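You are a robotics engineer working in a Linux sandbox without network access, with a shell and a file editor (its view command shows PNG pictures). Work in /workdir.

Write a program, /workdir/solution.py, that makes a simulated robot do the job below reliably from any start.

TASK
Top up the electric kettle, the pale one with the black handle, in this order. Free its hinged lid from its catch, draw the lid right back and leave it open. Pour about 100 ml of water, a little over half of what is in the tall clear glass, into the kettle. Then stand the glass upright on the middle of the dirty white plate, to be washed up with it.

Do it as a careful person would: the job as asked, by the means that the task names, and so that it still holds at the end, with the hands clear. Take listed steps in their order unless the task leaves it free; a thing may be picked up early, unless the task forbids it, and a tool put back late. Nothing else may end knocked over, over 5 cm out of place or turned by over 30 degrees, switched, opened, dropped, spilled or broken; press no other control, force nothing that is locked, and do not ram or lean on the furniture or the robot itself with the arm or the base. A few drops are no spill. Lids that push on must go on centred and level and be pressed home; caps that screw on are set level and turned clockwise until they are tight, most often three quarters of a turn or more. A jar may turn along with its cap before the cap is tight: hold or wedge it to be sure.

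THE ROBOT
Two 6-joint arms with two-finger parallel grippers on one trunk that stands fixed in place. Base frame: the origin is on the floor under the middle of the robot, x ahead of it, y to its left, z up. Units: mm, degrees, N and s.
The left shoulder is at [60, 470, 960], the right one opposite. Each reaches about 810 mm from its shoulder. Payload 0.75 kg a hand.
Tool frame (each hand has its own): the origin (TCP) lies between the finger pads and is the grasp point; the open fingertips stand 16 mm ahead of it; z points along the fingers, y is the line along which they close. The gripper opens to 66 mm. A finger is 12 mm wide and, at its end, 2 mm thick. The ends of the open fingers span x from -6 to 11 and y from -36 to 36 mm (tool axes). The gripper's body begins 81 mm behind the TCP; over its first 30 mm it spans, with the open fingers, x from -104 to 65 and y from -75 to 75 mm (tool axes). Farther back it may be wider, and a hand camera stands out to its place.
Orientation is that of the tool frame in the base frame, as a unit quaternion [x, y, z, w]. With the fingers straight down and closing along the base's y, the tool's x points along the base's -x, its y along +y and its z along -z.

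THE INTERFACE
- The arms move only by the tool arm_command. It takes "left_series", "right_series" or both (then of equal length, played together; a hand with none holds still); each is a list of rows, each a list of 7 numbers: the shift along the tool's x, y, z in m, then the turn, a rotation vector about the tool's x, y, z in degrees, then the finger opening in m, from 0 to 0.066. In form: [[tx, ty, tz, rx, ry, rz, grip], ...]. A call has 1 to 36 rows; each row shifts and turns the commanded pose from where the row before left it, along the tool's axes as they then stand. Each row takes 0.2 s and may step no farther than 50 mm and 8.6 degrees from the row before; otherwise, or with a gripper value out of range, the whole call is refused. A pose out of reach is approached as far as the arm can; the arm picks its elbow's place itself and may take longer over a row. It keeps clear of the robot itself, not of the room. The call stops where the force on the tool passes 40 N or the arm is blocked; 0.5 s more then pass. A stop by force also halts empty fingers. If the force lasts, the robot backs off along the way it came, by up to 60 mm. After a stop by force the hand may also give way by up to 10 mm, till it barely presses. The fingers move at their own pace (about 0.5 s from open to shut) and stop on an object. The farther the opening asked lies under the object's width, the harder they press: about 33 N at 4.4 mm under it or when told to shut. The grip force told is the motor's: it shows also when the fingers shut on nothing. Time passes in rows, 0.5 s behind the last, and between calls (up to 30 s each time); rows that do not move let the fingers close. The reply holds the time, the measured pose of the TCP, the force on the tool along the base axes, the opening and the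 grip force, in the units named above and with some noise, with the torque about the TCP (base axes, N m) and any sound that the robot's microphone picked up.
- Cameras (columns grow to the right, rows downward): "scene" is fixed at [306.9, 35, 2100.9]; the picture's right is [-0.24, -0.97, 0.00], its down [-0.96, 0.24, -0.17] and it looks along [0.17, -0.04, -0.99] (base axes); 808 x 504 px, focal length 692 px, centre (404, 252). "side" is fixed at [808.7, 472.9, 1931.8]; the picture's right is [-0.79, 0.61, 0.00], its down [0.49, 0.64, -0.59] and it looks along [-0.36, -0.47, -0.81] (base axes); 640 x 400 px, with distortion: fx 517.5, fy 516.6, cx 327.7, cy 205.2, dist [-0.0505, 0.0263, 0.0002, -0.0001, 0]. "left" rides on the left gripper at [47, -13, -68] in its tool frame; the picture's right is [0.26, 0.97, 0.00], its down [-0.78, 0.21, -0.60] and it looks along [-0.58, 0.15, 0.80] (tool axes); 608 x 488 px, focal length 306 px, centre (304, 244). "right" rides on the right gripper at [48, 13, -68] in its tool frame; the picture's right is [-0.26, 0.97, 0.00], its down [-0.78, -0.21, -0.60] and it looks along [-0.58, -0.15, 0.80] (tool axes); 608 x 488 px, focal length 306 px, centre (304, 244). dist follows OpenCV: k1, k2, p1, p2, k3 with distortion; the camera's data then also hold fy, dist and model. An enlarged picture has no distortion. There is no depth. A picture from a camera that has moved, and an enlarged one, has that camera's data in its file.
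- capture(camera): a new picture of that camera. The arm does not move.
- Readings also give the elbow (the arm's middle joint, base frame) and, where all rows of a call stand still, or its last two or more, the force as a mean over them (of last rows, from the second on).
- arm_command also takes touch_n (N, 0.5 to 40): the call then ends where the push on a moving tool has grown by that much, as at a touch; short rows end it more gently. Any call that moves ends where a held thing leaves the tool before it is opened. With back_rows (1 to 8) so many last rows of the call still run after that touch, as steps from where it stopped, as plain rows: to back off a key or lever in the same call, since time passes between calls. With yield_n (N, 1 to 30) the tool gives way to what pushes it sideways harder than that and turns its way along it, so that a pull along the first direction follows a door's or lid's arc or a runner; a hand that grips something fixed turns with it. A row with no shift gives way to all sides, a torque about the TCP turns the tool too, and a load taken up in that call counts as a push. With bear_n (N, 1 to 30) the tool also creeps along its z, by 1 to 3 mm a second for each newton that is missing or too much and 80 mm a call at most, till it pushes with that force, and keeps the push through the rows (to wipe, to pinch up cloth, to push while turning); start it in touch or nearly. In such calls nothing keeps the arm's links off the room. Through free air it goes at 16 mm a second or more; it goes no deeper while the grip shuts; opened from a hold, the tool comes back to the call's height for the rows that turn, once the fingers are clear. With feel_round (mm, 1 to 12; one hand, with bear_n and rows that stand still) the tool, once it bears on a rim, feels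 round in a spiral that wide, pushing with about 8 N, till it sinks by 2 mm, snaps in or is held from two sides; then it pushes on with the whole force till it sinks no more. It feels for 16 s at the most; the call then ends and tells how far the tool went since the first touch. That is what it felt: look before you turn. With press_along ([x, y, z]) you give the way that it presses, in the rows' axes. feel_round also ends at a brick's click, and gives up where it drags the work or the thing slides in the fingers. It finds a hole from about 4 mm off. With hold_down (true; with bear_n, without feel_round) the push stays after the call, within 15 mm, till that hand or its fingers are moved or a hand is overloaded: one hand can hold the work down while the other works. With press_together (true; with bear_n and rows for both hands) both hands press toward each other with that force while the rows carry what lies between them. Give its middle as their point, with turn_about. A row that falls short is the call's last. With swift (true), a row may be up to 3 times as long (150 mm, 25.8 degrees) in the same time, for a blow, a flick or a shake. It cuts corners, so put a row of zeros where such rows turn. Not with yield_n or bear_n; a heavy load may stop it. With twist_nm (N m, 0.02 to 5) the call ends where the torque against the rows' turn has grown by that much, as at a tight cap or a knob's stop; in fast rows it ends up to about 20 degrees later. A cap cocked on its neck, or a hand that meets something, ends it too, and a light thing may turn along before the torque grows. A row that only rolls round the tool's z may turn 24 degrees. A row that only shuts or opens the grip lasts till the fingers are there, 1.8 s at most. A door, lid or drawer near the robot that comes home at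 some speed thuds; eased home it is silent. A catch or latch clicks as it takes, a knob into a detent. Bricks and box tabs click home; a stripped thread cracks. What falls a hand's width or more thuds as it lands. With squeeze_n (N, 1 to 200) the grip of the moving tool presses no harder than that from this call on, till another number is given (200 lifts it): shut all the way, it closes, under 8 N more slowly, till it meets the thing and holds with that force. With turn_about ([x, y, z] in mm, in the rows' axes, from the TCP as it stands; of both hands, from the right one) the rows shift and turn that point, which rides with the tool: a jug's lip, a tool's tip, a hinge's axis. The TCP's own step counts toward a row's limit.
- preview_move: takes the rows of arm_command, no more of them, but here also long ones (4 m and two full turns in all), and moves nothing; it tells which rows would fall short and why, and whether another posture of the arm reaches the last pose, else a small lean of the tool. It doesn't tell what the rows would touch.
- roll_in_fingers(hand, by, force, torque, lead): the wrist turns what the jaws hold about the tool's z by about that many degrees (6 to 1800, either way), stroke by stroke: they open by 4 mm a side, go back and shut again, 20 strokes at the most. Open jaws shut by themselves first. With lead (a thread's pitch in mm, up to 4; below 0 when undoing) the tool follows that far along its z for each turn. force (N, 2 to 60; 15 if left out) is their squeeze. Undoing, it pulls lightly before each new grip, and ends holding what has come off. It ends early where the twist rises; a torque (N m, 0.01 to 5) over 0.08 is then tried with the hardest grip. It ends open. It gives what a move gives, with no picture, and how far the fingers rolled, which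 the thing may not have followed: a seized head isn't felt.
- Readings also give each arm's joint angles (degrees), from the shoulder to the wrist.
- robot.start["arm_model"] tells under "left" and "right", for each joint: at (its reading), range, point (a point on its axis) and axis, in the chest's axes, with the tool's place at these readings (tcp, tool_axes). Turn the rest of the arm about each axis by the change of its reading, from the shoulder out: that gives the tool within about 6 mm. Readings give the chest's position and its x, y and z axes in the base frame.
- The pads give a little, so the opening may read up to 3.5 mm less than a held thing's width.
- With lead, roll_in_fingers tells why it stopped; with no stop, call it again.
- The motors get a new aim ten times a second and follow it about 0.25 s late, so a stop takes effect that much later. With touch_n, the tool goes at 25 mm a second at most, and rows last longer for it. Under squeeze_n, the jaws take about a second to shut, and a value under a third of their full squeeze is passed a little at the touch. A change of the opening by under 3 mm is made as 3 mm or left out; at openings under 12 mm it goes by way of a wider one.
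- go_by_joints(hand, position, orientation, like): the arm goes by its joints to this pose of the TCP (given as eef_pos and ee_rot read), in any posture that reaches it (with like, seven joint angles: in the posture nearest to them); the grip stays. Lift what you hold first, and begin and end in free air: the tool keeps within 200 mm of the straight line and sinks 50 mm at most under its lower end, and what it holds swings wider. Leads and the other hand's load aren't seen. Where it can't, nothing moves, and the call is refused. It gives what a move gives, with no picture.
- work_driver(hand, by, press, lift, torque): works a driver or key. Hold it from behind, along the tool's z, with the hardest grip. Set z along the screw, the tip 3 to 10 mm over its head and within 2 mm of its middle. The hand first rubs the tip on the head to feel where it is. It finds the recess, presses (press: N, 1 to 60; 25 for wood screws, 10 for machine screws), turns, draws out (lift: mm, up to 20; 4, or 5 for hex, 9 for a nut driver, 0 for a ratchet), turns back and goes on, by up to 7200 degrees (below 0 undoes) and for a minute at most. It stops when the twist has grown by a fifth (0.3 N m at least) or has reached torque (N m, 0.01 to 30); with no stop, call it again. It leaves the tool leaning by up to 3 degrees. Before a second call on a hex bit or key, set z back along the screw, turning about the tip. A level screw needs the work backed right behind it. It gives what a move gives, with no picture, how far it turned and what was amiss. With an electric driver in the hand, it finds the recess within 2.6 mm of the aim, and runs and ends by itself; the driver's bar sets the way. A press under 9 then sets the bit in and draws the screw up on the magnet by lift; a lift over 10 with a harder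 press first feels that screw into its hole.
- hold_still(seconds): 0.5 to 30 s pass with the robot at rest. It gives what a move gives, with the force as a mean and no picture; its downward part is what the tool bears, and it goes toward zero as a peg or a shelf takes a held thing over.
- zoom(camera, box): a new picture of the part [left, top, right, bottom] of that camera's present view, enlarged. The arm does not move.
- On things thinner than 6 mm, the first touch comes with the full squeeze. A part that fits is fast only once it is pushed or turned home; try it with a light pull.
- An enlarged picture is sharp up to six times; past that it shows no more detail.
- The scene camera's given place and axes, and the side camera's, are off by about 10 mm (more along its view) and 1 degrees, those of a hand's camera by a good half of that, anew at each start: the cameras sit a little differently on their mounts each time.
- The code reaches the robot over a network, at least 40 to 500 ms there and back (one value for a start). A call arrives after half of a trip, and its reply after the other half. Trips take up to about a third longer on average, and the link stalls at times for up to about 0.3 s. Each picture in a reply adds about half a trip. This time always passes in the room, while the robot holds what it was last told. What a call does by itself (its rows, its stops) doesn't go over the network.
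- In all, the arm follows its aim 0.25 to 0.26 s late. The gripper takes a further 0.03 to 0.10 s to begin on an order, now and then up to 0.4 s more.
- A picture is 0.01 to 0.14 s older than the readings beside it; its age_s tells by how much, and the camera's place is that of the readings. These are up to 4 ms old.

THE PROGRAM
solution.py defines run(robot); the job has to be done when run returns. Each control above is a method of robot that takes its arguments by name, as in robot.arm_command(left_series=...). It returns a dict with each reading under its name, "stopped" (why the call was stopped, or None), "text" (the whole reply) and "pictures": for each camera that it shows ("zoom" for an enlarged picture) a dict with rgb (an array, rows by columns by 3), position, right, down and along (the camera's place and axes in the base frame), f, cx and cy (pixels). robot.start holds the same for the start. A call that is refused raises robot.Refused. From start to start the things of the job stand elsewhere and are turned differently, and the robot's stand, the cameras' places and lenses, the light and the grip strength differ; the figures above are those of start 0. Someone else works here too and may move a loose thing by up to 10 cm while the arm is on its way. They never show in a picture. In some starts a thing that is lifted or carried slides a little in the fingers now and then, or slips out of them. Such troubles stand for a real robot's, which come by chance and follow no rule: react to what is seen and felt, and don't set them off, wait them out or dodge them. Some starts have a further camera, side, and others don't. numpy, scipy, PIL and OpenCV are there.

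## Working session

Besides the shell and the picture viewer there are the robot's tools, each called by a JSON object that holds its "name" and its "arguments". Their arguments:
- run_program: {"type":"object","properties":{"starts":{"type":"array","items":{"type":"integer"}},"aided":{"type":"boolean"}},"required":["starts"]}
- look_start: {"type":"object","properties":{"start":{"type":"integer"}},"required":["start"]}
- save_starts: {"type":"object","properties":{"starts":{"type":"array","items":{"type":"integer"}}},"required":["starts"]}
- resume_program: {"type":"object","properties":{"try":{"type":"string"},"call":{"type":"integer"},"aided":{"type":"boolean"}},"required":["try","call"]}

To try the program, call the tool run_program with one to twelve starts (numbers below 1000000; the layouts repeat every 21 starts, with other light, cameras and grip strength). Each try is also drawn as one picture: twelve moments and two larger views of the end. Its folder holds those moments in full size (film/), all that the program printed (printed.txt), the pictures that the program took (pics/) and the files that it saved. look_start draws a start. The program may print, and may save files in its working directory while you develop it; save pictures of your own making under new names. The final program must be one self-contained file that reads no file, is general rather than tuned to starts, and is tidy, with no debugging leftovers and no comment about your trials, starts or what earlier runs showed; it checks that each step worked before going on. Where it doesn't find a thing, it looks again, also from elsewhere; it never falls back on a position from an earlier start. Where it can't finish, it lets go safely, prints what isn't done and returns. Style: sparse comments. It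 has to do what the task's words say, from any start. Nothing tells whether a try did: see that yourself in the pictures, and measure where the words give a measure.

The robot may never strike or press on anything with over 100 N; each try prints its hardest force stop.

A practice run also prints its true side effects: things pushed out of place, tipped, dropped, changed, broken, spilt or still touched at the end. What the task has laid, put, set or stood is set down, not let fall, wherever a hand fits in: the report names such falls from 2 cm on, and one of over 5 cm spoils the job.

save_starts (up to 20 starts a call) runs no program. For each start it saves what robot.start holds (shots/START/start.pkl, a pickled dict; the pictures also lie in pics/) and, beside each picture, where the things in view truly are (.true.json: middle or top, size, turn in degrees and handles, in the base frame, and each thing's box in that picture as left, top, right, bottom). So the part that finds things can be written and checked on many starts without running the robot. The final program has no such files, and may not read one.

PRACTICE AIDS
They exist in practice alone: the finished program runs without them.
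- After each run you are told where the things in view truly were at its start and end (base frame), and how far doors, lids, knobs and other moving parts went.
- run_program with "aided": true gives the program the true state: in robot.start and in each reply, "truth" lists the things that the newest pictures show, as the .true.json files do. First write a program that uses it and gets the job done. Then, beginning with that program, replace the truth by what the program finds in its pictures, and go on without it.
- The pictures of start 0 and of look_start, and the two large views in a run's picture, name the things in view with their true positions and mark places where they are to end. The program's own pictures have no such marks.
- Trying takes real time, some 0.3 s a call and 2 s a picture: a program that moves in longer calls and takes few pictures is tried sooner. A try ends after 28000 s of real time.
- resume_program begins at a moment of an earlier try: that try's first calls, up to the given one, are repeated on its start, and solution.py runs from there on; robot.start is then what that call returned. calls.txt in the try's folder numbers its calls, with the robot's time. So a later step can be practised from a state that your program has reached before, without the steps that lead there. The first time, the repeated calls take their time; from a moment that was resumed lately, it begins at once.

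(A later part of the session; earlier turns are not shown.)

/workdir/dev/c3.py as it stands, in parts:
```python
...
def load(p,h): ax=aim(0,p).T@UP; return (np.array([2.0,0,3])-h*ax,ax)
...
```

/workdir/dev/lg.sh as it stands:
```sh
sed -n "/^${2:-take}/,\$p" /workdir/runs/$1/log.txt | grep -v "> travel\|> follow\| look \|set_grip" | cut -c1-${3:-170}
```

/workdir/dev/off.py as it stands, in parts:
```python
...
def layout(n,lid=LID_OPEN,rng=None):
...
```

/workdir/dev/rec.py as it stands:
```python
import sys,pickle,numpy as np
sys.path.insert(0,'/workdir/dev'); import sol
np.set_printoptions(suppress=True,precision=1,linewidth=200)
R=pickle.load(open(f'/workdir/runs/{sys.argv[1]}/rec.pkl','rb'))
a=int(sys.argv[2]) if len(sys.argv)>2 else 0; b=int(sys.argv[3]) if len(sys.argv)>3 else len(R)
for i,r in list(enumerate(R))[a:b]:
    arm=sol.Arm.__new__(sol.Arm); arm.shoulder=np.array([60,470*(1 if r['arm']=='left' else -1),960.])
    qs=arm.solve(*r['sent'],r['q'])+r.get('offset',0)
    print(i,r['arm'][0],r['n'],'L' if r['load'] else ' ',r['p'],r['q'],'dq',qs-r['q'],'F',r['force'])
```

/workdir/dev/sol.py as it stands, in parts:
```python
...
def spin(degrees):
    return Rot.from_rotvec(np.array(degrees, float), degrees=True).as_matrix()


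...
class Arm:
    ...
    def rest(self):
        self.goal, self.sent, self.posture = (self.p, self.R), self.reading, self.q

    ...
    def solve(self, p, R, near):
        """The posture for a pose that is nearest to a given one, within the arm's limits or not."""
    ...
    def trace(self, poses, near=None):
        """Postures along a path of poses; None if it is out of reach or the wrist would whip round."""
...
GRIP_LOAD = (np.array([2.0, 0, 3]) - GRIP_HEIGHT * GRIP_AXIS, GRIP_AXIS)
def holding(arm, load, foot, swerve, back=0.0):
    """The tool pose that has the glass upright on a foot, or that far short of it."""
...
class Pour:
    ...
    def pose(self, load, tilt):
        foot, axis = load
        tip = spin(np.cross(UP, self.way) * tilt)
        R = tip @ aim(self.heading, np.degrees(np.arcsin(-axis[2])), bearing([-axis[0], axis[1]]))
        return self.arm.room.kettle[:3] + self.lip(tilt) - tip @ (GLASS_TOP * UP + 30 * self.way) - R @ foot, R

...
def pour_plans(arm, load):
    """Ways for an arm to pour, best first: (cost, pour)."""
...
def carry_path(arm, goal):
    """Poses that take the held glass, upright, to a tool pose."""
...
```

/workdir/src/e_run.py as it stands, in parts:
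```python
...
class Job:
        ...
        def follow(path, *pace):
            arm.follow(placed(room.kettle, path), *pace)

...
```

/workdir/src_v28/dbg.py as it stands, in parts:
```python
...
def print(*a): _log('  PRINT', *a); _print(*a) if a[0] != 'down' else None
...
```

View /workdir/pics/z.png

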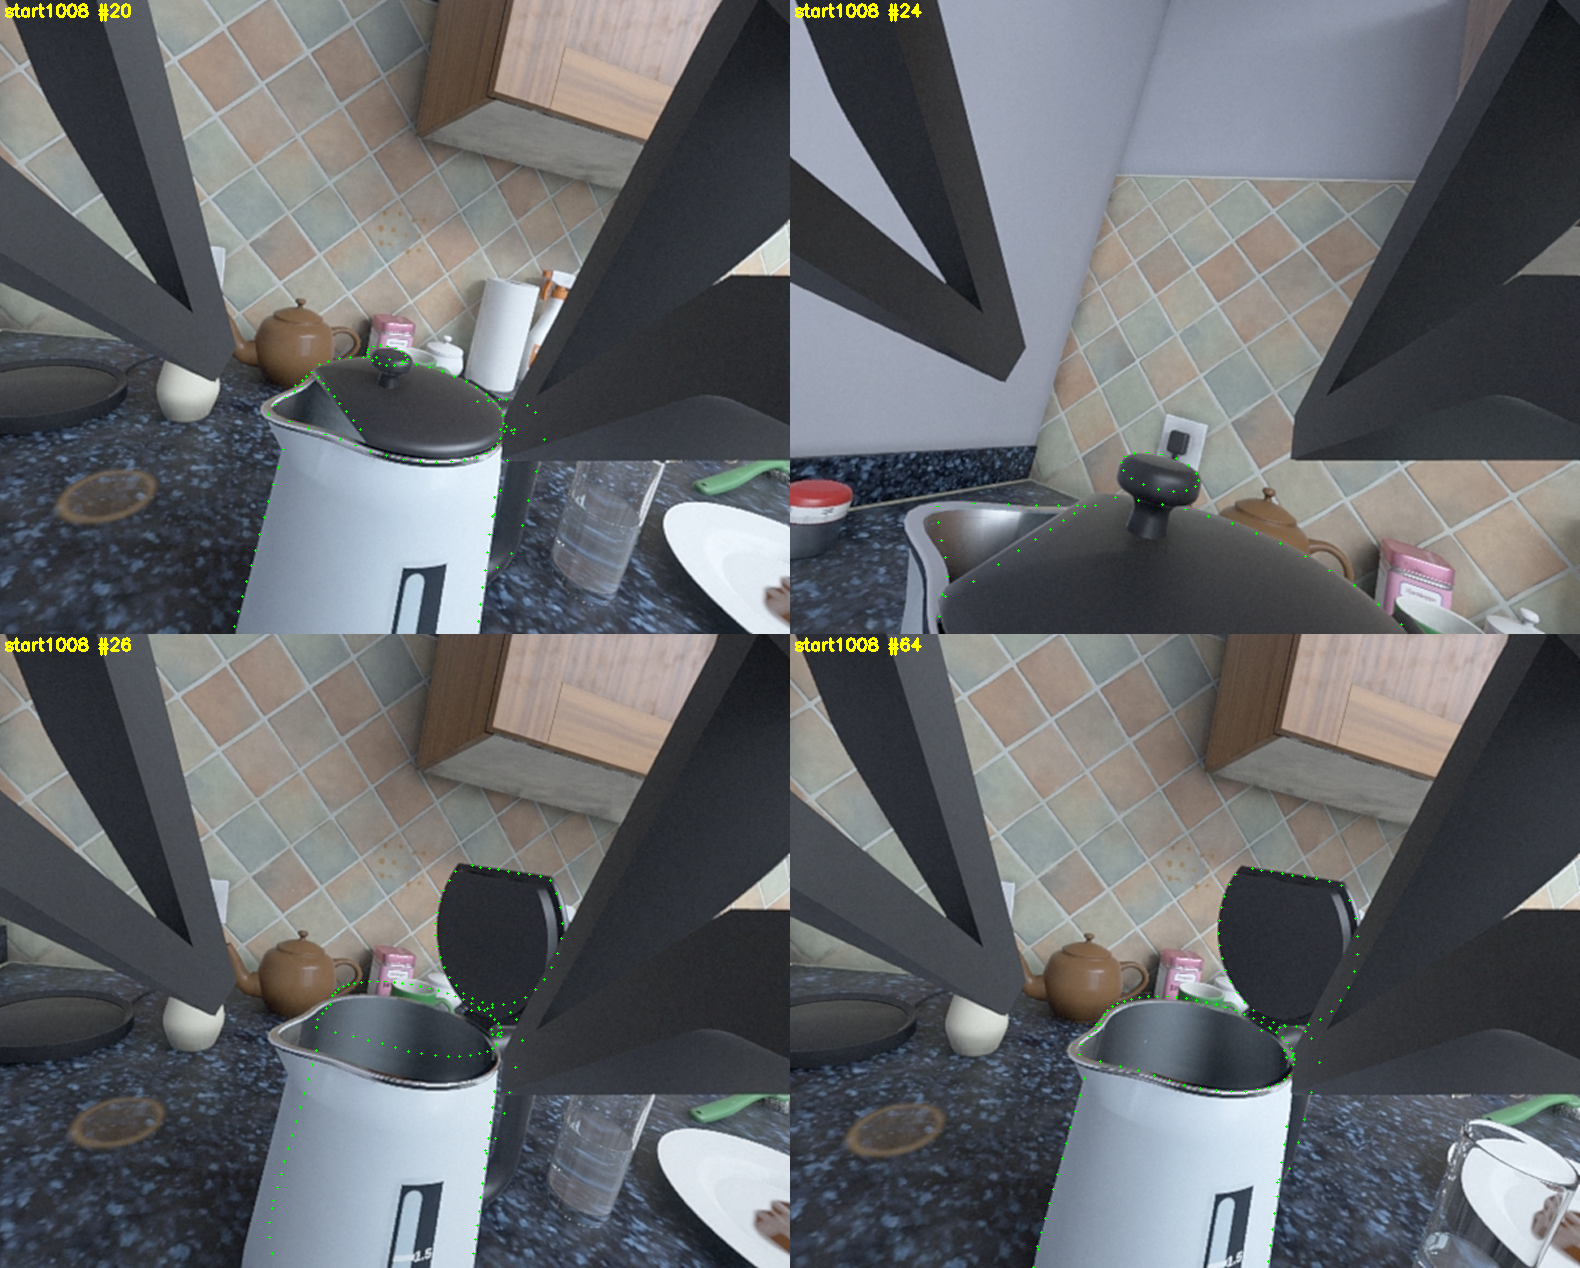

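```bash
cd /workdir; for r in runs/025_* runs/028_* runs/029_*; do echo -n "${r:5} "; awk '/^see_kettle/{f=1} /^swing_lid|^top_up|^stand_glass/{f=0} f&&/kettle_outline/{ for(i=1;i<=NF;i++) if($i=="sharp") printf "%s ", $(i+1)}' $r/log.txt; echo; done
```

```text
025_start42 0.28 0.35 
025_start44 0.29 0.28 
025_start48 0.26 0.26 0.24 0.25 
025_start54 0.23 0.26 
025_start55 0.30 0.31 
025_start56 0.31 0.31 0.30 
025_start60 0.25 0.24 
025_start61 0.16 0.26 0.33 
028_start43 0.26 0.30 
028_start45 0.32 0.39 
028_start46 0.27 0.35 
028_start47 0.33 0.39 
028_start48 0.26 0.26 
028_start49 0.28 0.27 
028_start50 0.27 0.33 
028_start51 0.27 0.28 
028_start53 0.29 0.38 
028_start56 0.31 0.30 
028_start57 0.29 0.28 
028_start58 0.24 0.30 
029_start1000 0.34 0.35 0.31 
029_start1001 0.32 0.31 
029_start1002 0.27 0.27 
029_start1003 0.29 0.34 
029_start1004 0.24 0.35 
029_start1005 0.26 0.27 
029_start1006 0.24 0.31 
029_start1007 0.29 0.27 0.33 
029_start1008 0.27 0.17 0.36 
029_start1009 0.27 0.33 
029_start1010 0.26 0.24 
029_start1011 0.27 0.38 
```

```bash
cd /workdir; sh dev/lg.sh 029_start1009 top_up 200 | head -100; cat runs/029_start1009/printed.txt | tail -20
```

```text
top_up
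take left
pick_up right
see_glass right
  #28 glass_outline [ 592.1 -119.3  911.4    0.     0.     0. ] sharp 0.31 
grasp right 0 [ 592.1 -119.3  911.4]
  #30 glass_outline [ 590.8 -118.6  910.6    0.     0.     0. ] sharp 0.23 
  #32 glass_outline [ 591.8 -118.5  910.4    0.     0.     0. ] sharp 0.21 
  #34 glass_outline [ 591.6 -118.5  910.6    0.     0.     0. ] sharp 0.19 
  -> settle ('right', ([ 33.5,  22.8, 104.7,  -0.2, -23.4,   0.1]), ([-0.3,  0.2,  0.8]), ([ 0.1, -0.1,  0.1]), 'lead', ([-0.1, 12.2, -4.3]))
  #36 held_outline [ 592.6 -117.4  911.     0.4   -0.4    0. ] sharp 0.17 
  #37 level 81.8 ml 171.4 score 0.44
  -> see_load [(([3. , 0.4, 4.3]), ([-55.5,  -0.2, -14.3]), 61.2)]
  #39 held_outline [ 591.6 -116.6  955.3    0.4    0.1   -0. ] sharp 0.17 
  #40 level 81.8 ml 171.4 score 0.45
  -> see_load [(([2.7, 0.4, 4.4]), ([-55.4,  -0.2, -14.6]), 61.2)]
set_down right [494.6 -40.  910. ]
carry right
  #42 held_outline [493.  -41.8 954.6  -1.2   0.8   0. ] sharp 0.20 
  #43 level 81.5 ml 170.8 score 0.45
  -> see_load [(([2.3, 0.4, 4.4]), ([-55.5,  -0. , -14.4]), 60.9)]
  -> settle ('right', ([ 44.9,  21.5, 102.6,   1.6, -18.7,  -1.8]), ([-1.3, -0.4, -0.8]), ([-0.3, -0.8,  0.3]), 'lead', ([ 1.2, 10.2,  4.3]))
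pick_up left
see_glass left
  #45 glass_outline [492.  -36.2 911.7   0.    0.    0. ] sharp 0.26 
grasp left 0 [492.  -36.2 911.7]
  #47 glass_outline [492.3 -35.5 911.6   0.    0.    0. ] sharp 0.23 
  #49 glass_outline [492.4 -36.1 911.7   0.    0.    0. ] sharp 0.26 
  #51 glass_outline [493.7 -38.9 914.    0.    0.    0. ] sharp 0.21 
  -> settle ('left', ([-49.5,  27.3,  96.2,   1.2, -19.7,  -0.9]), ([-0.3, -0.8,  0.6]), ([-0.3,  0.2, -0.2]), 'lead', ([ 0.6, 10.6, -4.3]))
  #53 held_outline [491.8 -36.8 914.7   0.8   0.5   0. ] sharp 0.14 
  #54 level 80.0 ml 167.0 score 0.52
  -> see_load [(([ 3.8, -0.6,  1. ]), ([-55.8,  -0. , -12.9]), 59.7)]
  #56 held_outline [490.1 -34.  913.7   1.2   0.6  -0. ] sharp 0.21 
  #57 level 81.5 ml 170.8 score 0.40
  -> see_load [(([50.9,  0.1, 11.3]), ([-55.8,  -0.2, -13.2]), 60.3)]
see_glass left
  #59 glass_outline [492.8 -37.4 911.3   0.    0.    0. ] sharp 0.26 
grasp left 0 [492.8 -37.4 911.3]
  #61 glass_outline [494.  -37.1 911.9   0.    0.    0. ] sharp 0.22 
  #63 glass_outline [494.3 -38.2 912.6   0.    0.    0. ] sharp 0.25 
  #65 glass_outline [494.2 -37.9 911.2   0.    0.    0. ] sharp 0.22 
  -> settle ('left', ([-49.4,  27.3,  96.4,   1.2, -19.5,  -1. ]), ([-0.4, -0.3,  1.8]), ([-0.3, -0.2, -0.1]), 'lead', ([ 0.4, 10.6, -4.3]))
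  #67 held_outline [495.3 -37.4 913.5   0.6  -0.1   0. ] sharp 0.12 
  #68 level 80.8 ml 168.9 score 0.55
  -> see_load [(([ 1.3, -0.5,  3.6]), ([-55.7,  -0.4, -13.4]), 60.9)]
  #70 held_outline [490.3 -36.6 954.8   2.    1.9   0. ] sharp 0.17 
  #71 level 78.8 ml 163.8 score 0.50
  -> see_load [(([ 0.3, -1.3,  2. ]), ([-56. ,   0.3, -12.3]), 60.9)]
line_up left
  likeness 0.99
carry left
  STOPPED stopped in row 5 (left hand): the force on the tool passed its limit at 40 N (the readings are from after the stop); the commanded pose is now the measured one
  TROUBLE in follow the left arm did not get there: stopped in row 5 (left hand): the force on the tool passed its limit at 40 N (the readings are from after the stop); the commanded pose is now the m
  TROUBLE in carry the left arm did not get there: stopped in row 5 (left hand): the force on the tool passed its limit at 40 N (the readings are from after the stop); the commanded pose is now the me
  TROUBLE in line_up the left arm did not get there: stopped in row 5 (left hand): the force on the tool passed its limit at 40 N (the readings are from after the stop); the commanded pose is now the 
  TROUBLE in top_up the left arm did not get there: stopped in row 5 (left hand): the force on the tool passed its limit at 40 N (the readings are from after the stop); the commanded pose is now the m
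let_go
  -> regain ('left', ([-49.3,  26.8,  88.4,  -0.6,  -6.4,   1.2]), ([-0. , -0. , -8.6]))
set_down left [494.2 -37.9 910. ]
carry left
  #73 held_outline [492.2 -37.8 960.8   0.6   0.7   0. ] sharp 0.16 
  #74 level 76.8 ml 158.7 score 0.47
  -> see_load [(([ 0.3, -1.4,  1.5]), ([-56. ,   0.7, -11.9]), 60.9)]
  -> settle ('left', ([-49.4,  31.7,  87.2,  -0.8, -16. ,   1.4]), ([-0.6,  1.5, -0.5]), ([ 0.2, -0.9,  0.1]), 'lead', ([ 0.8, 11. ,  4.3]))
  likeness 1.0
top_up
take left
pick_up left
see_glass left
  #76 glass_outline [497.4 -38.4 909.4   0.    0.    0. ] sharp 0.26 
grasp left 0 [497.4 -38.4 909.4]
  #78 glass_outline [496.5 -36.6 911.3   0.    0.    0. ] sharp 0.22 
  #80 glass_outline [496.7 -37.2 911.9   0.    0.    0. ] sharp 0.24 
  #82 glass_outline [498.  -39.5 913.4   0.    0.    0. ] sharp 0.23 
  -> settle ('left', ([-49.3,  27.7,  95.6,  -0. , -19.4,  -0.1]), ([-0.2,  0.4,  0.7]), ([0. , 0.1, 0.2]), 'lead', ([-1.2, 13.9, -6.3]))
  #84 held_outline [496.6 -38.  914.    0.7  -0.1  -0. ] sharp 0.14 
  #85 level 80.2 ml 167.6 score 0.56
  -> see_load [(([ 4. , -0.6,  2.3]), ([-55.7,  -0.6, -13.5]), 60.6)]
  #87 held_outline [495.4 -39.2 953.3   1.2  -0.4  -0. ] sharp 0.15 
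  #88 level 82.2 ml 172.7 score 0.52
  -> see_load [(([ 5.8, -0.7,  3. ]), ([-55.5,  -0.9, -14.1]), 60.6)]
line_up left
  likeness 0.99
carry left
  #90 held_outline [ 385.8   85.9 1110.9   -0.7    1.5    0. ] sharp 0.19 
  #91 level 80.0 ml 167.0 score 0.41
  -> see_load [(([ 5.4, -0.2,  1.1]), ([-55.5,   0.7, -14.4]), 60.3)]
  #93 held_outline [ 388.8  207.7 1155.4    0.3    1.7   -0. ] sharp 0.20 
  #94 level 78.8 ml 163.8 score 0.45
  -> see_load [(([ 4.2, -0.2,  0.1]), ([-55.6,   0.6, -13.7]), 59.4)]
  #96 held_outline [ 431.2  324.3 1155.7   -1.1    0.5    0. ] sharp 0.15 
  #97 level 76.0 ml 156.8 score 0.46
  -> see_load [(([ 7.4, -0.3, -2.8]), ([-55.1,   0.9, -15.6]), 58.2)]
  #99 held_outline [ 512.7  386.3 1116.8   -0.9    0.9   -0. ] sharp 0.16 
  #100 level 77.5 ml 160.6 score 0.41
  -> see_load [(([ 8. , -0.1, -3.5]), ([-55.2,   1. , -15.4]), 58.2)]
  #102 held_outline [ 666.2  350.  1009.7   -2.9    0.     0. ] sharp 0.19 
  #103 level 79.2 ml 165.1 score 0.45
  -> see_load [(([ 7.4, -1. , -0.2]), ([-54.6,   1.2, -17.3]), 58.2)]
swing_lid:l grasp:r set_down:r grasp:l! grasp:l TROUBLE the left arm did not get there: stopped in row 5 (left hand): the force on the tool passed its limit a set_down:l grasp:l 166ml 166ml tip:l 53ml(t78.9 m63) set_down:l grasp:r set_down:r
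```

```bash
cd /workdir; python3 dev/rec.py 029_start1009 | grep -n "" | awk '$2=="l"' | sed -n '/ L /,$p' | head -50 | cut -c1-200; grep -n "stop" runs/029_start1009/calls.txt | head; ls runs/029_start1009/film
```

```text
87:86 l 1 L [492.8 -37.4 986.6] [-49.5  32.4  86.7   1.1 -15.1  -0.8] dq [-0.  -1.2 -0.6 -1.1 -0.5  0.8] F [-10.8, 10.8, -2.6]
88:87 l 7 L [ 491.8  -37.1 1033.5] [-49.5  28.3  83.6   2.6  -7.4  -2.3] dq [-0.  -3.5 -0.7 -2.6 -0.7  2.3] F [-1.3, -0.5, -12.8]
89:88 l 1 L [ 491.9  -36.9 1033.8] [-49.5  28.3  83.6   2.6  -7.3  -2.4] dq [-0.  -3.5 -0.7 -2.6 -0.8  2.4] F [-0.4, -0.3, -13.2]
90:89 l 4 L [ 495.1  -38.5 1033.8] [-49.4  28.9  83.3   0.3  -8.7  -0.2] dq [-0.  -1.  -0.6 -0.3 -0.9 -0. ] F [-8.7, 9.3, 0.2]
91:90 l 4 L [ 494.9  -38.6 1033.8] [-49.4  29.   83.7   1.1 -10.1  -0.9] dq [-0.  -0.7  0.2 -1.1 -0.2  0.7] F [3.5, -5.3, 5.9]
92:91 l 3   [ 493.5  -38.2 1026.8] [-49.4  29.3  84.2   2.2 -10.   -2.2] dq [-0.  -0.4  0.1 -2.2 -0.3  2. ] F [0.5, -3.5, 4.7]
93:92 l 8   [ 466.    -5.  1032.3] [-49.4  21.3  96.2   1.  -13.8  -1.3] dq [-0.1 -2.9  0.4 -1.  -0.4  1.1] F [12.2, -15.2, -2.8]
94:93 l 6   [ 420.8   48.4 1052. ] [-49.4   8.  111.9   0.5 -16.1  -0.8] dq [-0.2 -2.6  0.4 -0.5 -0.5  0.6] F [10.9, -12.3, -2.6]
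95:94 l 15   [ 389.5   82.9 1113. ] [-49.5   3.4  85.1  -0.3  50.4   0.5] dq [-0.1 -2.3 -0.8  0.3  0.2 -0.5] F [-0.2, -2.2, -8.7]
96:95 l 1   [ 389.6   82.9 1113.7] [-49.5   3.4  85.1  -0.3  50.5   0.5] dq [-0.1 -2.3 -0.8  0.3  0.1 -0.5] F [1.7, -0.8, -7.1]
97:96 l 17   [ 417.6   53.6 1001.4] [-49.4  12.3 116.5  -0.2 -24.    0.3] dq [-0.  -0.2  0.5  0.2 -1.2 -0.3] F [0.6, -2.4, 7.3]
98:97 l 3   [ 417.5   53.6 1001.1] [-49.4  12.3 116.6  -0.2 -24.    0.3] dq [-0.  -0.2  0.4  0.2 -1.2 -0.3] F [1.2, -1.1, 6.9]
99:98 l 1   [ 417.4   53.7 1000.8] [-49.4  12.3 116.6  -0.2 -24.    0.3] dq [-0.  -0.2  0.4  0.2 -1.2 -0.3] F [0.2, -0.9, 5.5]
100:99 l 5   [450.   15.8 987.1] [-49.3  21.7 105.7   0.4 -23.5  -0.2] dq [-0.  -0.5 -0.8 -0.4  0.2  0.2] F [-9.7, 11.6, 1.3]
101:100 l 1   [450.5  15.5 987.1] [-49.3  21.8 105.5   0.4 -23.5  -0.2] dq [-0.  -0.6 -0.6 -0.4  0.2  0.2] F [-9.8, 11.5, 0.7]
102:101 l 4   [470.   -9.6 985.4] [-49.4  26.7  97.2   0.9 -19.7  -0.8] dq [-0.2 -0.2 -0.8 -0.9 -0.4  0.8] F [-10.2, 12.5, 2.0]
103:102 l 1   [470.1  -9.9 985.4] [-49.4  26.8  97.1   0.8 -19.7  -0.8] dq [-0.2 -0.3 -0.7 -0.8 -0.4  0.8] F [-10.1, 12.5, 1.8]
104:103 l 3   [471.5 -12.1 983.6] [-49.4  27.3  96.4   1.2 -19.5  -1. ] dq [-0.  -0.4 -0.4 -1.2 -0.6  1. ] F [-11.4, 11.9, 1.1]
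105:104 l 6   [493.6 -34.8 983.7] [-49.3  32.5  87.4  -0.1 -15.9  -0. ] dq [-0.1 -0.5 -0.7  0.1 -0.1  0. ] F [-12.1, 14.7, 1.5]
106:105 l 3   [493.3 -35.2 983.5] [-49.4  32.5  87.3  -0.3 -15.8   0.4] dq [-0.  -0.5 -0.6  0.3 -0.2 -0.4] F [-9.3, 11.1, 3.4]
107:106 l 1 L [493.5 -35.5 983.6] [-49.4  32.5  87.1  -0.3 -15.6   0.4] dq [-0.  -1.1 -0.7  0.3 -0.4 -0.4] F [-8.4, 8.9, -2.4]
108:107 l 7 L [ 492.1  -36.8 1022.9] [-49.4  29.   84.2   2.3  -8.   -2. ] dq [-0.  -4.1 -0.9 -2.3 -0.6  2. ] F [-0.1, -2.3, -15.8]
109:108 l 1 L [ 492.4  -36.7 1023.6] [-49.4  29.   84.2   2.4  -8.   -2.1] dq [-0.  -4.1 -0.9 -2.4 -0.6  2.1] F [0.6, -2.6, -14.7]
110:109 l 12 L [ 483.4  -21.9 1005.6] [-49.4  27.2  89.3  -1.3  -8.9   1.6] dq [ 0.1 -0.1  0.1  0.9  0.1 -0.8] F [-10.3, 13.2, -4.0]
111:110 l 5 L [ 493.1  -36.1 1029.4] [-49.4  28.8  84.9   0.8 -10.9  -0.5] dq [-0.1 -1.2 -0.7 -0.8 -0.7  0.8] F [-13.8, 16.1, -5.3]
112:111 l 1 L [ 493.2  -36.5 1029.4] [-49.4  28.9  84.8   1.2 -10.8  -0.6] dq [-0.1 -1.3 -0.6 -1.2 -0.8  0.9] F [-14.3, 14.7, -4.5]
113:112 l 6 L [493.9 -34.4 994.2] [-49.4  31.7  87.2  -0.8 -16.    1.4] dq [ 0.1 -0.9 -0.1  0.8 -1.3 -0.7] F [-1.5, 0.0, 1.7]
114:113 l 9 L [494.7 -35.3 983.8] [-49.3  33.1  87.9  -0.1 -19.4   0.6] dq [ 0.  -0.4  0.1  0.1 -0.7  0.1] F [1.8, -3.8, 5.8]
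115:114 l 3   [493.9 -34.9 976.1] [-49.3  33.6  88.4   0.1 -20.    0.7] dq [ 0.  -0.3 -0.1 -0.1 -0.1  0. ] F [0.9, -1.5, 4.8]
116:115 l 8   [465.9  -0.2 982.1] [-49.   26.  100.6   1.1 -24.4  -0.3] dq [-0.2 -2.7  0.1 -1.1 -0.   1. ] F [12.3, -12.9, -5.8]
117:116 l 6   [ 420.9   52.8 1002.2] [-49.3  13.3 116.8  -0.7 -27.7   1.2] dq [ 0.1 -2.4  0.2  0.7 -0.3 -0.5] F [11.4, -11.1, -4.1]
118:117 l 3   [ 420.4   53.2 1001.9] [-49.3  13.3 116.9  -0.7 -27.8   1.2] dq [ 0.1 -2.4  0.1  0.7 -0.2 -0.5] F [11.0, -12.0, -5.0]
120:119 l 23   [ 356.7  470.9 1252. ] [  0.4 -44.1 112.1  -0.6  44.7   0.8] dq [-0.3 -0.9 -0.8  0.6  0.3 -0.8] F [2.7, 2.0, -8.1]
121:120 l 18   [ 388.3   84.2 1111.5] [-49.7   3.   85.9   0.4  50.1  -0.4] dq [ 0.1 -0.1 -0.7 -0.4 -0.3  0.4] F [-7.8, 12.6, -8.3]
122:121 l 1   [ 388.2   84.  1111.7] [-49.8   3.   85.8   0.4  50.1  -0.4] dq [ 0.2 -0.1 -0.6 -0.4 -0.3  0.4] F [-7.5, 9.3, -5.6]
123:122 l 17   [ 421.6   53.6 1000.7] [-49.1  12.9 116.1  -0.3 -24.6   0.4] dq [-0.1 -0.   0.1  0.3 -0.6 -0.4] F [2.5, -2.1, 6.2]
124:123 l 3   [ 421.4   53.7 1000.2] [-49.1  12.9 116.2  -0.3 -24.7   0.4] dq [-0.1 -0.  -0.   0.3 -0.5 -0.4] F [0.6, -0.4, 6.5]
125:124 l 1   [421.4  53.4 999.5] [-49.1  13.  116.2  -0.3 -24.7   0.4] dq [-0.1 -0.1 -0.   0.3 -0.5 -0.4] F [1.1, -0.2, 6.5]
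126:125 l 5   [452.7  17.1 987.2] [-49.2  21.7 105.3  -0.6 -22.9   0.5] dq [ 0.1 -0.3 -0.7  0.6 -0.3 -0.5] F [-8.4, 11.8, 0.9]
127:126 l 1   [453.   16.8 987.3] [-49.2  21.8 105.3  -0.6 -22.9   0.5] dq [ 0.1 -0.4 -0.7  0.6 -0.3 -0.5] F [-9.1, 11.1, 0.9]
128:127 l 4   [472.2  -8.4 985.8] [-49.3  26.9  97.1   0.1 -20.1  -0.1] dq [-0.1 -0.2 -0.9 -0.1 -0.   0.1] F [-11.3, 12.3, 1.3]
129:128 l 1   [472.3  -8.7 985.8] [-49.3  26.9  97.    0.1 -20.1  -0.1] dq [-0.1 -0.2 -0.8 -0.1 -0.   0.1] F [-10.0, 11.9, 2.0]
130:129 l 3   [474.4 -12.2 986.9] [-49.3  27.4  95.9  -0.  -19.5  -0.1] dq [-0.1 -0.2 -1.   0.   0.2  0.1] F [-10.5, 12.8, 1.1]
131:130 l 1   [475.3 -13.  984.8] [-49.3  27.7  95.6  -0.  -19.4  -0.1] dq [-0.1 -0.2 -0.9  0.   0.1  0.1] F [-10.5, 12.8, 1.6]
132:131 l 7   [495.4 -37.  986.4] [-49.4  32.7  86.4  -0.1 -15.1  -0.1] dq [-0.  -0.3 -0.9  0.1 -0.1  0.1] F [-11.4, 14.5, 1.3]
133:132 l 3   [496.  -37.  986.3] [-49.3  32.8  86.1  -0.4 -14.7   0.2] dq [-0.1 -0.4 -0.6  0.4 -0.5 -0.2] F [-10.9, 14.6, 1.0]
134:133 l 1 L [496.1 -37.4 986.4] [-49.4  32.8  86.   -0.4 -14.7   0.3] dq [-0.  -0.9 -0.9  0.4 -0.5 -0.3] F [-10.0, 10.6, 1.8]
135:134 l 7 L [ 495.   -38.4 1026.8] [-49.5  29.3  83.1  -0.3  -7.4   0.2] dq [ 0.1 -3.9 -1.1  0.3 -0.4 -0.2] F [0.7, -1.0, -14.8]
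136:135 l 1 L [ 494.5  -39.2 1027.6] [-49.5  29.3  83.    1.3  -7.3  -1. ] dq [ 0.1 -3.9 -1.  -1.3 -0.5  1. ] F [0.9, -1.6, -15.1]
137:136 l 13 L [ 388.1   86.5 1184.7] [-49.4  -8.7 104.3  -0.7   9.5  -0.1] dq [-0.  -2.9 -0.1  0.7 -0.6 -0.8] F [12.8, -13.5, -2.0]
00_0s.png
01_30s.png
02_74s.png
03_97s.png
04_130s.png
05_169s.png
06_242s.png
07_304s.png
08_396s.png
09_485s.png
10_587s.png
11_589s.png
```

```bash
cd /workdir; head -5 runs/029_start1009/calls.txt | cut -c1-300; grep -n -i "go_by" runs/029_start1009/calls.txt | cut -c1-200; python3 - <<'E'
import pickle,numpy as np
np.set_printoptions(suppress=True,precision=2,linewidth=200)
R=pickle.load(open('/workdir/runs/029_start1009/rec.pkl','rb'))
for i in (108,109,110): print(i,R[i]['sent'],R[i]['offset'],R[i]['load'])
E
grep -n "kettle_outline\|plate_outline\|calibrate" runs/029_start1009/log.txt | cut -c1-200
```

```text
1 0.9 s go_by_joints
2 5.5 s arm_command
3 6.9 s arm_command
4 7.8 s arm_command
5 8.0 s capture
1:1 0.9 s go_by_joints
22:22 45.4 s go_by_joints
163:163 325.9 s go_by_joints
108 (array([ 492.53,  -31.22, 1077.22]), array([[-0.12,  0.76,  0.64],
       [ 0.12,  0.66, -0.75],
       [-0.99, -0.01, -0.17]])) [-0.19  0.   -0.39  0.68  0.07 -0.24] (array([67.37, -0.02, 19.53]), array([-0.97, -0.01, -0.23]))
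109 (array([ 484.5,  -19.3, 1002.7]), array([[-0.2 ,  0.75,  0.63],
       [ 0.23,  0.66, -0.72],
       [-0.95, -0.  , -0.31]])) [-0.19  0.   -0.39  0.68  0.07 -0.24] (array([66.73, -1.61, 16.65]), array([-0.98,  0.01, -0.21]))
110 (array([ 495.17,  -35.02, 1048.49]), array([[-0.12,  0.76,  0.64],
       [ 0.14,  0.65, -0.74],
       [-0.98, -0.  , -0.18]])) [-0.19  0.   -0.39  0.68  0.07 -0.24] (array([66.73, -1.61, 16.65]), array([-0.98,  0.01, -0.21]))
25:  -> calibrate ('left', ([ 41.1, -11.7, -66.8]), ([-0.2,  0. , -0.4,  0.7,  0.1, -0.2]), np.float64(1102.915957439513))
50:  -> calibrate ('right', ([ 42.8,  17.4, -56.4]), ([-0.2,  0. ,  0. ,  0.7, -0.7, -2.6]), np.float64(1104.6306825662282))
60:  #16 plate_outline [ 530.3 -370.2  913.5    0.     0.     0. ] sharp 0.53 
73:  #20 kettle_outline [584.7 212.6 914.3   0.    0.  253.9   0. ] sharp 0.27 
79:  #22 kettle_outline [585.3 210.2 914.3   0.    0.  253.7   0. ] sharp 0.19 
82:  #24 kettle_outline [587.3 210.1 913.2   0.    0.  253.4   0. ] sharp 0.20 
96:  #26 kettle_outline [586.4 213.6 913.5   0.    0.  254.2  82.2] sharp 0.33 
```

```bash
cd /workdir; cat dev/off.py; sed -n 1,40p dev/c1.py; sed -n 158,166p runs/029_start1009/calls.txt
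```

```text
import sys,glob,pickle,time,json; sys.path.insert(0,'/workdir/dev')
import numpy as np; np.set_printoptions(suppress=True,precision=1,linewidth=170)
import sol
from sol import *
class Fake:
    class Refused(Exception): pass
    def __init__(s,n): s.start=pickle.load(open(f'/workdir/shots/{n}/start.pkl','rb')); s.start.setdefault("stopped",None); s.start.setdefault("text","")
def layout(n,lid=LID_OPEN,rng=None):
    T=json.load(open(f'/workdir/shots/{n}/pics/000_scene.true.json'));T={a['name']:a for a in (T if isinstance(T,list) else T['things'])}
    job=Job(Fake(n)); r=job.room; k=T['electric kettle']
    r.kettle=np.r_[np.array(k['centre'][:2])-28.5*rz(k['yaw'])[:2,0],COUNTER,0,0,k['yaw'],lid]
    r.plate=np.r_[T['dinner plate']['centre'][:2],COUNTER,0,0,0]; r.glass=np.r_[T['tall glass']['centre'][:2],COUNTER,0,0,0]; r.wall=r.plate[0]+570 if n%21 else 1200
    for a in job.arms:
        if rng is not None: a.offset=rng.normal(0,1,6)*[.7,0,.7,3,1.5,3]
        put(a,a.links(PARKED)[:2],PARKED)
    if rng is not None: r.kettle[:3]+=rng.normal(0,1,3)*[5,5,3]
    return job
def put(arm,pose,near=PARKED):
    arm.p,arm.R=pose; arm.q=arm.solve(*pose,near); arm.reading=pose; arm.rest()
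from off import *
def at(arm,pose): arm.p,arm.R=pose; arm.q=arm.usual(*pose); arm.reading=pose; arm.rest()
def carry(arm,a,b):
    r=arm.room; at(arm,a); arm.load=GRIP_LOAD; r.held=True; t0=time.time()
    try: w=carry_path(arm,b); qs=arm.trace(w,arm.q); o=f'{len(w)}(g{arm.room_left(qs).min():.0f},w{np.abs(np.diff(qs[:,3])).max():.0f},{time.time()-t0:.0f}s)'
    except Trouble as e: o='NOCARRY'
    arm.load=None; r.held=False; return o
def over(arm,foot): return holding(arm,GRIP_LOAD,foot+50*UP,stances(arm,foot)[0][1])
def pick(arm,foot):
    g=grasp_plan(arm,foot); o.append(f'{arm.name[0]}pick(sw{g[1]},slide{apart(g[2],foot):.0f})'); return holding(arm,GRIP_LOAD,g[2]+50*UP,g[1])
def spot(a,b):
    t0=time.time(); s=job.free_spot(a,b); o.append(f'HO{s[:2]}({time.time()-t0:.0f}s)'); return s
for n in range(int(sys.argv[1]),21,2):
    job=layout(n); r=job.room; L,R=job.arms; o=[f'{n:2}']
    try:
        arm=job.pourer(); c,p=pour_plans(arm,GRIP_LOAD)[0]; P=p.pose(GRIP_LOAD,0); foot=r.glass[:3]; plate=over(R,r.plate[:3]+6*UP); o.append(f'{arm.name} {c:.1f}')
        if not grasp_plan(arm,foot):
            ot=job.other(arm); g=pick(ot,foot); foot=spot(ot,arm); o.append(carry(ot,g,over(ot,foot)))
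        o.append(carry(arm,pick(arm,foot),P))
        if arm is L:
            foot=spot(L,R); o.append(carry(L,P,over(L,foot))); P=pick(R,foot)
        o.append(carry(R,P,plate))
    except Exception as e: o.append('FAIL '+repr(e))
    print(*o,flush=True)
158 318.2 s arm_command
159 319.1 s arm_command
160 319.3 s capture
161 322.4 s capture
162 325.0 s arm_command
163 325.9 s go_by_joints
164 332.1 s arm_command
165 333.0 s arm_command
166 333.1 s capture
```

```bash
cd /workdir; cat > dev/t9.py <<'E'
from off import *
np.set_printoptions(precision=1)
R=pickle.load(open('/workdir/runs/029_start1009/rec.pkl','rb'))
job=layout(1); r=job.room; L=job.left
r.kettle=np.array([586.4,213.6,913.5,0,0,254.2,82.2]); r.plate=np.array([530.3,-370.2,913.5,0,0,0]); r.wall=1104; r.held=True
d=R[108]; L.offset=d['offset']; L.p,L.R,L.q=d['p'],d['R'],d['q']; L.load=R[109]['load']; L.reading=d['sent']; L.rest(); L.opening=60.9
L.goal=(L.p+[2,-1,6],holding(L,GRIP_LOAD,np.array([494.2,-37.9,961]),0)[1]); L.sent=d['sent']; L.lead=np.array([0,-1.2,-.4])
c,p=pour_plans(L,L.load)[0]; goal=p.pose(L.load,0)
path=carry_path(L,goal); qs=L.trace(path,L.q)
for (pp,RR),q in zip(path,qs): print(pp,q)
class Rb:
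    def arm_command(s,**k):
        p,R=S[0]
        for row in k['left_series']:
            p=p+R@np.array(row[:3])*1000; R=R@spin(row[3:6]); print('row',np.array(row[:3])*1000,np.array(row[3:6]),p,L.solve(p,R,L.q))
        raise SystemExit
S=[L.sent]; L.robot=Rb()
part=np.array_split(np.arange(len(path)), 1 + len(path) // 14)[0]
L.follow([path[i] for i in part],22,4)
E
cd dev; python3 t9.py
```

```text
[ 494.4  -37.7 1029.6] [-49.4  29.1  84.6   0.1 -11.3   0.2]
[ 485.3  -27.1 1043. ] [-49.4  25.5  87.8   0.2 -10.9   0.2]
[ 476.2  -16.4 1056.3] [-49.4  22.1  90.7   0.2 -10.4   0.2]
[ 467.    -5.8 1069.7] [-49.4  18.6  93.4   0.2  -9.6   0.1]
[ 457.9    4.8 1083. ] [-49.4  15.3  95.8   0.2  -8.6   0.1]
[ 448.8   15.5 1096.4] [-49.4  11.9  97.9   0.2  -7.4   0.1]
[ 439.7   26.1 1109.8] [-49.4   8.6  99.8   0.3  -6.    0. ]
[ 430.6   36.8 1123.1] [-49.4   5.4 101.5   0.4  -4.4  -0.1]
[ 421.5   47.4 1136.5] [-49.4   2.2 102.9   0.7  -2.7  -0.4]
[ 412.4   58.  1149.8] [-49.4  -1.  104.1   2.5  -0.7  -2.2]
[ 403.3   68.7 1163.2] [-49.4  -4.1 105.1  -1.3   1.4   1.6]
[ 394.2   79.3 1176.6] [-49.4  -7.1 105.9  -0.5   3.7   0.8]
[ 385.1   90.  1189.9] [-49.4 -10.1 106.4  -0.3   6.1   0.6]
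[ 376.   100.6 1203.3] [-49.4 -12.9 106.6  -0.2   8.7   0.5]
[ 366.9  111.2 1216.6] [-49.4 -15.6 106.7  -0.2  11.4   0.5]
[ 357.8  121.9 1230. ] [-49.4 -18.3 106.5  -0.1  14.2   0.5]
[ 361.9  132.3 1230. ] [-46.7 -19.2 107.3 -13.5  14.7  14.2]
[ 366.   142.7 1230. ] [-43.9 -20.  108.  -25.5  16.   26.5]
[ 370.1  153.1 1230. ] [-41.  -20.7 108.6 -35.5  17.9  36.8]
[ 374.2  163.5 1230. ] [-38.1 -21.3 109.  -43.4  20.3  45. ]
[ 378.3  173.9 1230. ] [-35.1 -21.7 109.4 -49.7  22.9  51.5]
[ 382.3  184.4 1230. ] [-32.1 -22.  109.6 -54.6  25.8  56.8]
[ 386.4  194.8 1230. ] [-29.  -22.2 109.8 -58.5  28.8  61. ]
[ 390.5  205.2 1230. ] [-26.  -22.3 109.9 -61.6  31.9  64.5]
[ 394.6  215.6 1230. ] [-23.  -22.2 109.8 -64.2  35.   67.4]
[ 398.7  226.  1230. ] [-20.  -22.1 109.7 -66.4  38.2  69.9]
[ 402.8  236.4 1230. ] [-17.1 -21.8 109.5 -68.1  41.3  72. ]
[ 406.9  246.8 1230. ] [-14.2 -21.4 109.1 -69.6  44.3  73.9]
[ 410.9  257.3 1230. ] [-11.4 -20.9 108.7 -70.9  47.4  75.5]
[ 415.   267.7 1230. ] [ -8.7 -20.3 108.2 -72.   50.3  77. ]
[ 419.1  278.1 1230. ] [ -6.  -19.5 107.6 -72.9  53.2  78.3]
[ 423.2  288.5 1230. ] [ -3.5 -18.7 106.9 -73.7  56.   79.5]
[ 427.3  298.9 1230. ] [ -1.  -17.8 106.1 -74.3  58.7  80.5]
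[ 431.4  309.3 1230. ] [  1.4 -16.9 105.2 -74.9  61.3  81.5]
[ 435.5  319.7 1230. ] [  3.6 -15.8 104.3 -75.4  63.9  82.4]
[ 439.5  330.2 1230. ] [  5.8 -14.6 103.2 -75.8  66.3  83.1]
[ 443.6  340.6 1230. ] [  7.9 -13.4 102.  -76.1  68.7  83.9]
[ 447.7  351.  1230. ] [  9.9 -12.1 100.8 -76.4  71.   84.5]
[ 451.8  361.4 1230. ] [ 11.8 -10.8  99.4 -76.6  73.2  85.1]
[ 455.9  371.8 1230. ] [ 13.6  -9.4  98.  -76.8  75.4  85.5]
[ 460.   382.2 1230. ] [ 15.3  -7.9  96.4 -76.9  77.5  86. ]
[ 464.1  392.6 1230. ] [ 16.9  -6.3  94.8 -77.1  79.5  86.3]
[ 477.8  390.  1219.9] [ 15.8  -4.   94.1 -77.3  78.1  87.8]
[ 491.6  387.4 1209.8] [ 14.8  -1.6  93.3 -77.6  76.7  89.1]
[ 505.3  384.7 1199.7] [ 13.8   0.9  92.2 -78.   75.5  90.4]
[ 519.1  382.1 1189.5] [ 13.    3.4  91.  -78.3  74.3  91.5]
[ 532.8  379.5 1179.4] [ 12.1   6.   89.6 -78.7  73.3  92.6]
[ 546.6  376.8 1169.3] [ 11.4   8.7  88.  -79.1  72.3  93.5]
[ 560.3  374.2 1159.2] [ 10.6  11.5  86.2 -79.4  71.4  94.3]
[ 574.1  371.6 1149.1] [  9.9  14.2  84.2 -79.7  70.6  95. ]
[ 587.8  368.9 1139. ] [  9.3  17.1  81.9 -80.   69.9  95.5]
[ 601.6  366.3 1128.8] [  8.7  20.   79.5 -80.2  69.2  95.9]
[ 615.3  363.7 1118.7] [  8.1  23.   76.7 -80.4  68.6  96.1]
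[ 629.1  361.  1108.6] [  7.6  26.1  73.7 -80.5  68.1  96.1]
[ 642.8  358.4 1098.5] [  7.1  29.3  70.4 -80.5  67.6  95.9]
[ 656.6  355.8 1088.4] [  6.6  32.6  66.8 -80.4  67.2  95.4]
[ 670.3  353.1 1078.3] [  6.1  36.1  62.8 -80.2  66.9  94.7]
row [26.1 -0.   7.7] [0.  1.2 0.2] [ 494.4  -33.7 1050.2] [-49.3  27.1  84.6  -0.5 -10.7   0.3]
row [-24.4   0.  -20.3] [-0.  -1.9  0.1] [ 484.5  -22.1 1078. ] [-49.2  22.7  87.6  -0.5 -11.1   0.4]
row [ -9.1   0.  -16. ] [ 0.   0.1 -0. ] [ 475.2  -11.2 1089.6] [-49.2  19.3  90.4  -0.5 -10.5   0.4]
row [ -9.1   0.  -15.9] [ 0.   0.1 -0. ] [ 465.9   -0.4 1101.1] [-49.2  16.   93.1  -0.5  -9.8   0.4]
row [ -9.1   0.  -15.9] [ 0.   0.1 -0. ] [ 456.6   10.3 1112.6] [-49.2  12.8  95.5  -0.5  -8.9   0.4]
row [ -9.1  -0.  -15.9] [ 0.   0.1 -0. ] [ 447.4   21.1 1124.2] [-49.2   9.6  97.6  -0.5  -7.8   0.3]
row [ -9.1  -0.  -15.9] [ 0.   0.1 -0. ] [ 438.1   31.8 1135.8] [-49.2   6.4  99.5  -0.4  -6.4   0.3]
row [ -9.1  -0.  -15.8] [ 0.   0.1 -0. ] [ 428.9   42.5 1147.4] [-49.2   3.3 101.2  -0.3  -4.9   0.2]
row [ -9.2  -0.  -15.8] [ 0.   0.1 -0. ] [ 419.7   53.1 1159.1] [-49.2   0.2 102.7  -0.1  -3.3  -0. ]
row [ -9.2  -0.  -15.8] [ 0.   0.1 -0. ] [ 410.5   63.7 1170.8] [-49.2  -2.8 104.    0.7  -1.4  -0.8]
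row [ -9.2  -0.  -15.8] [ 0.   0.1 -0. ] [ 401.3   74.3 1182.5] [-49.2  -5.8 105.   -3.3   0.6   3.2]
row [ -9.2  -0.1 -15.8] [ 0.   0.1 -0. ] [ 392.1   84.9 1194.3] [-49.2  -8.7 105.8  -1.3   2.8   1.2]
row [-3.2 -0.  -5.5] [0. 0. 0.] [ 388.9   88.6 1198.4] [-49.2  -9.7 106.   -1.2   3.6   1.1]
```

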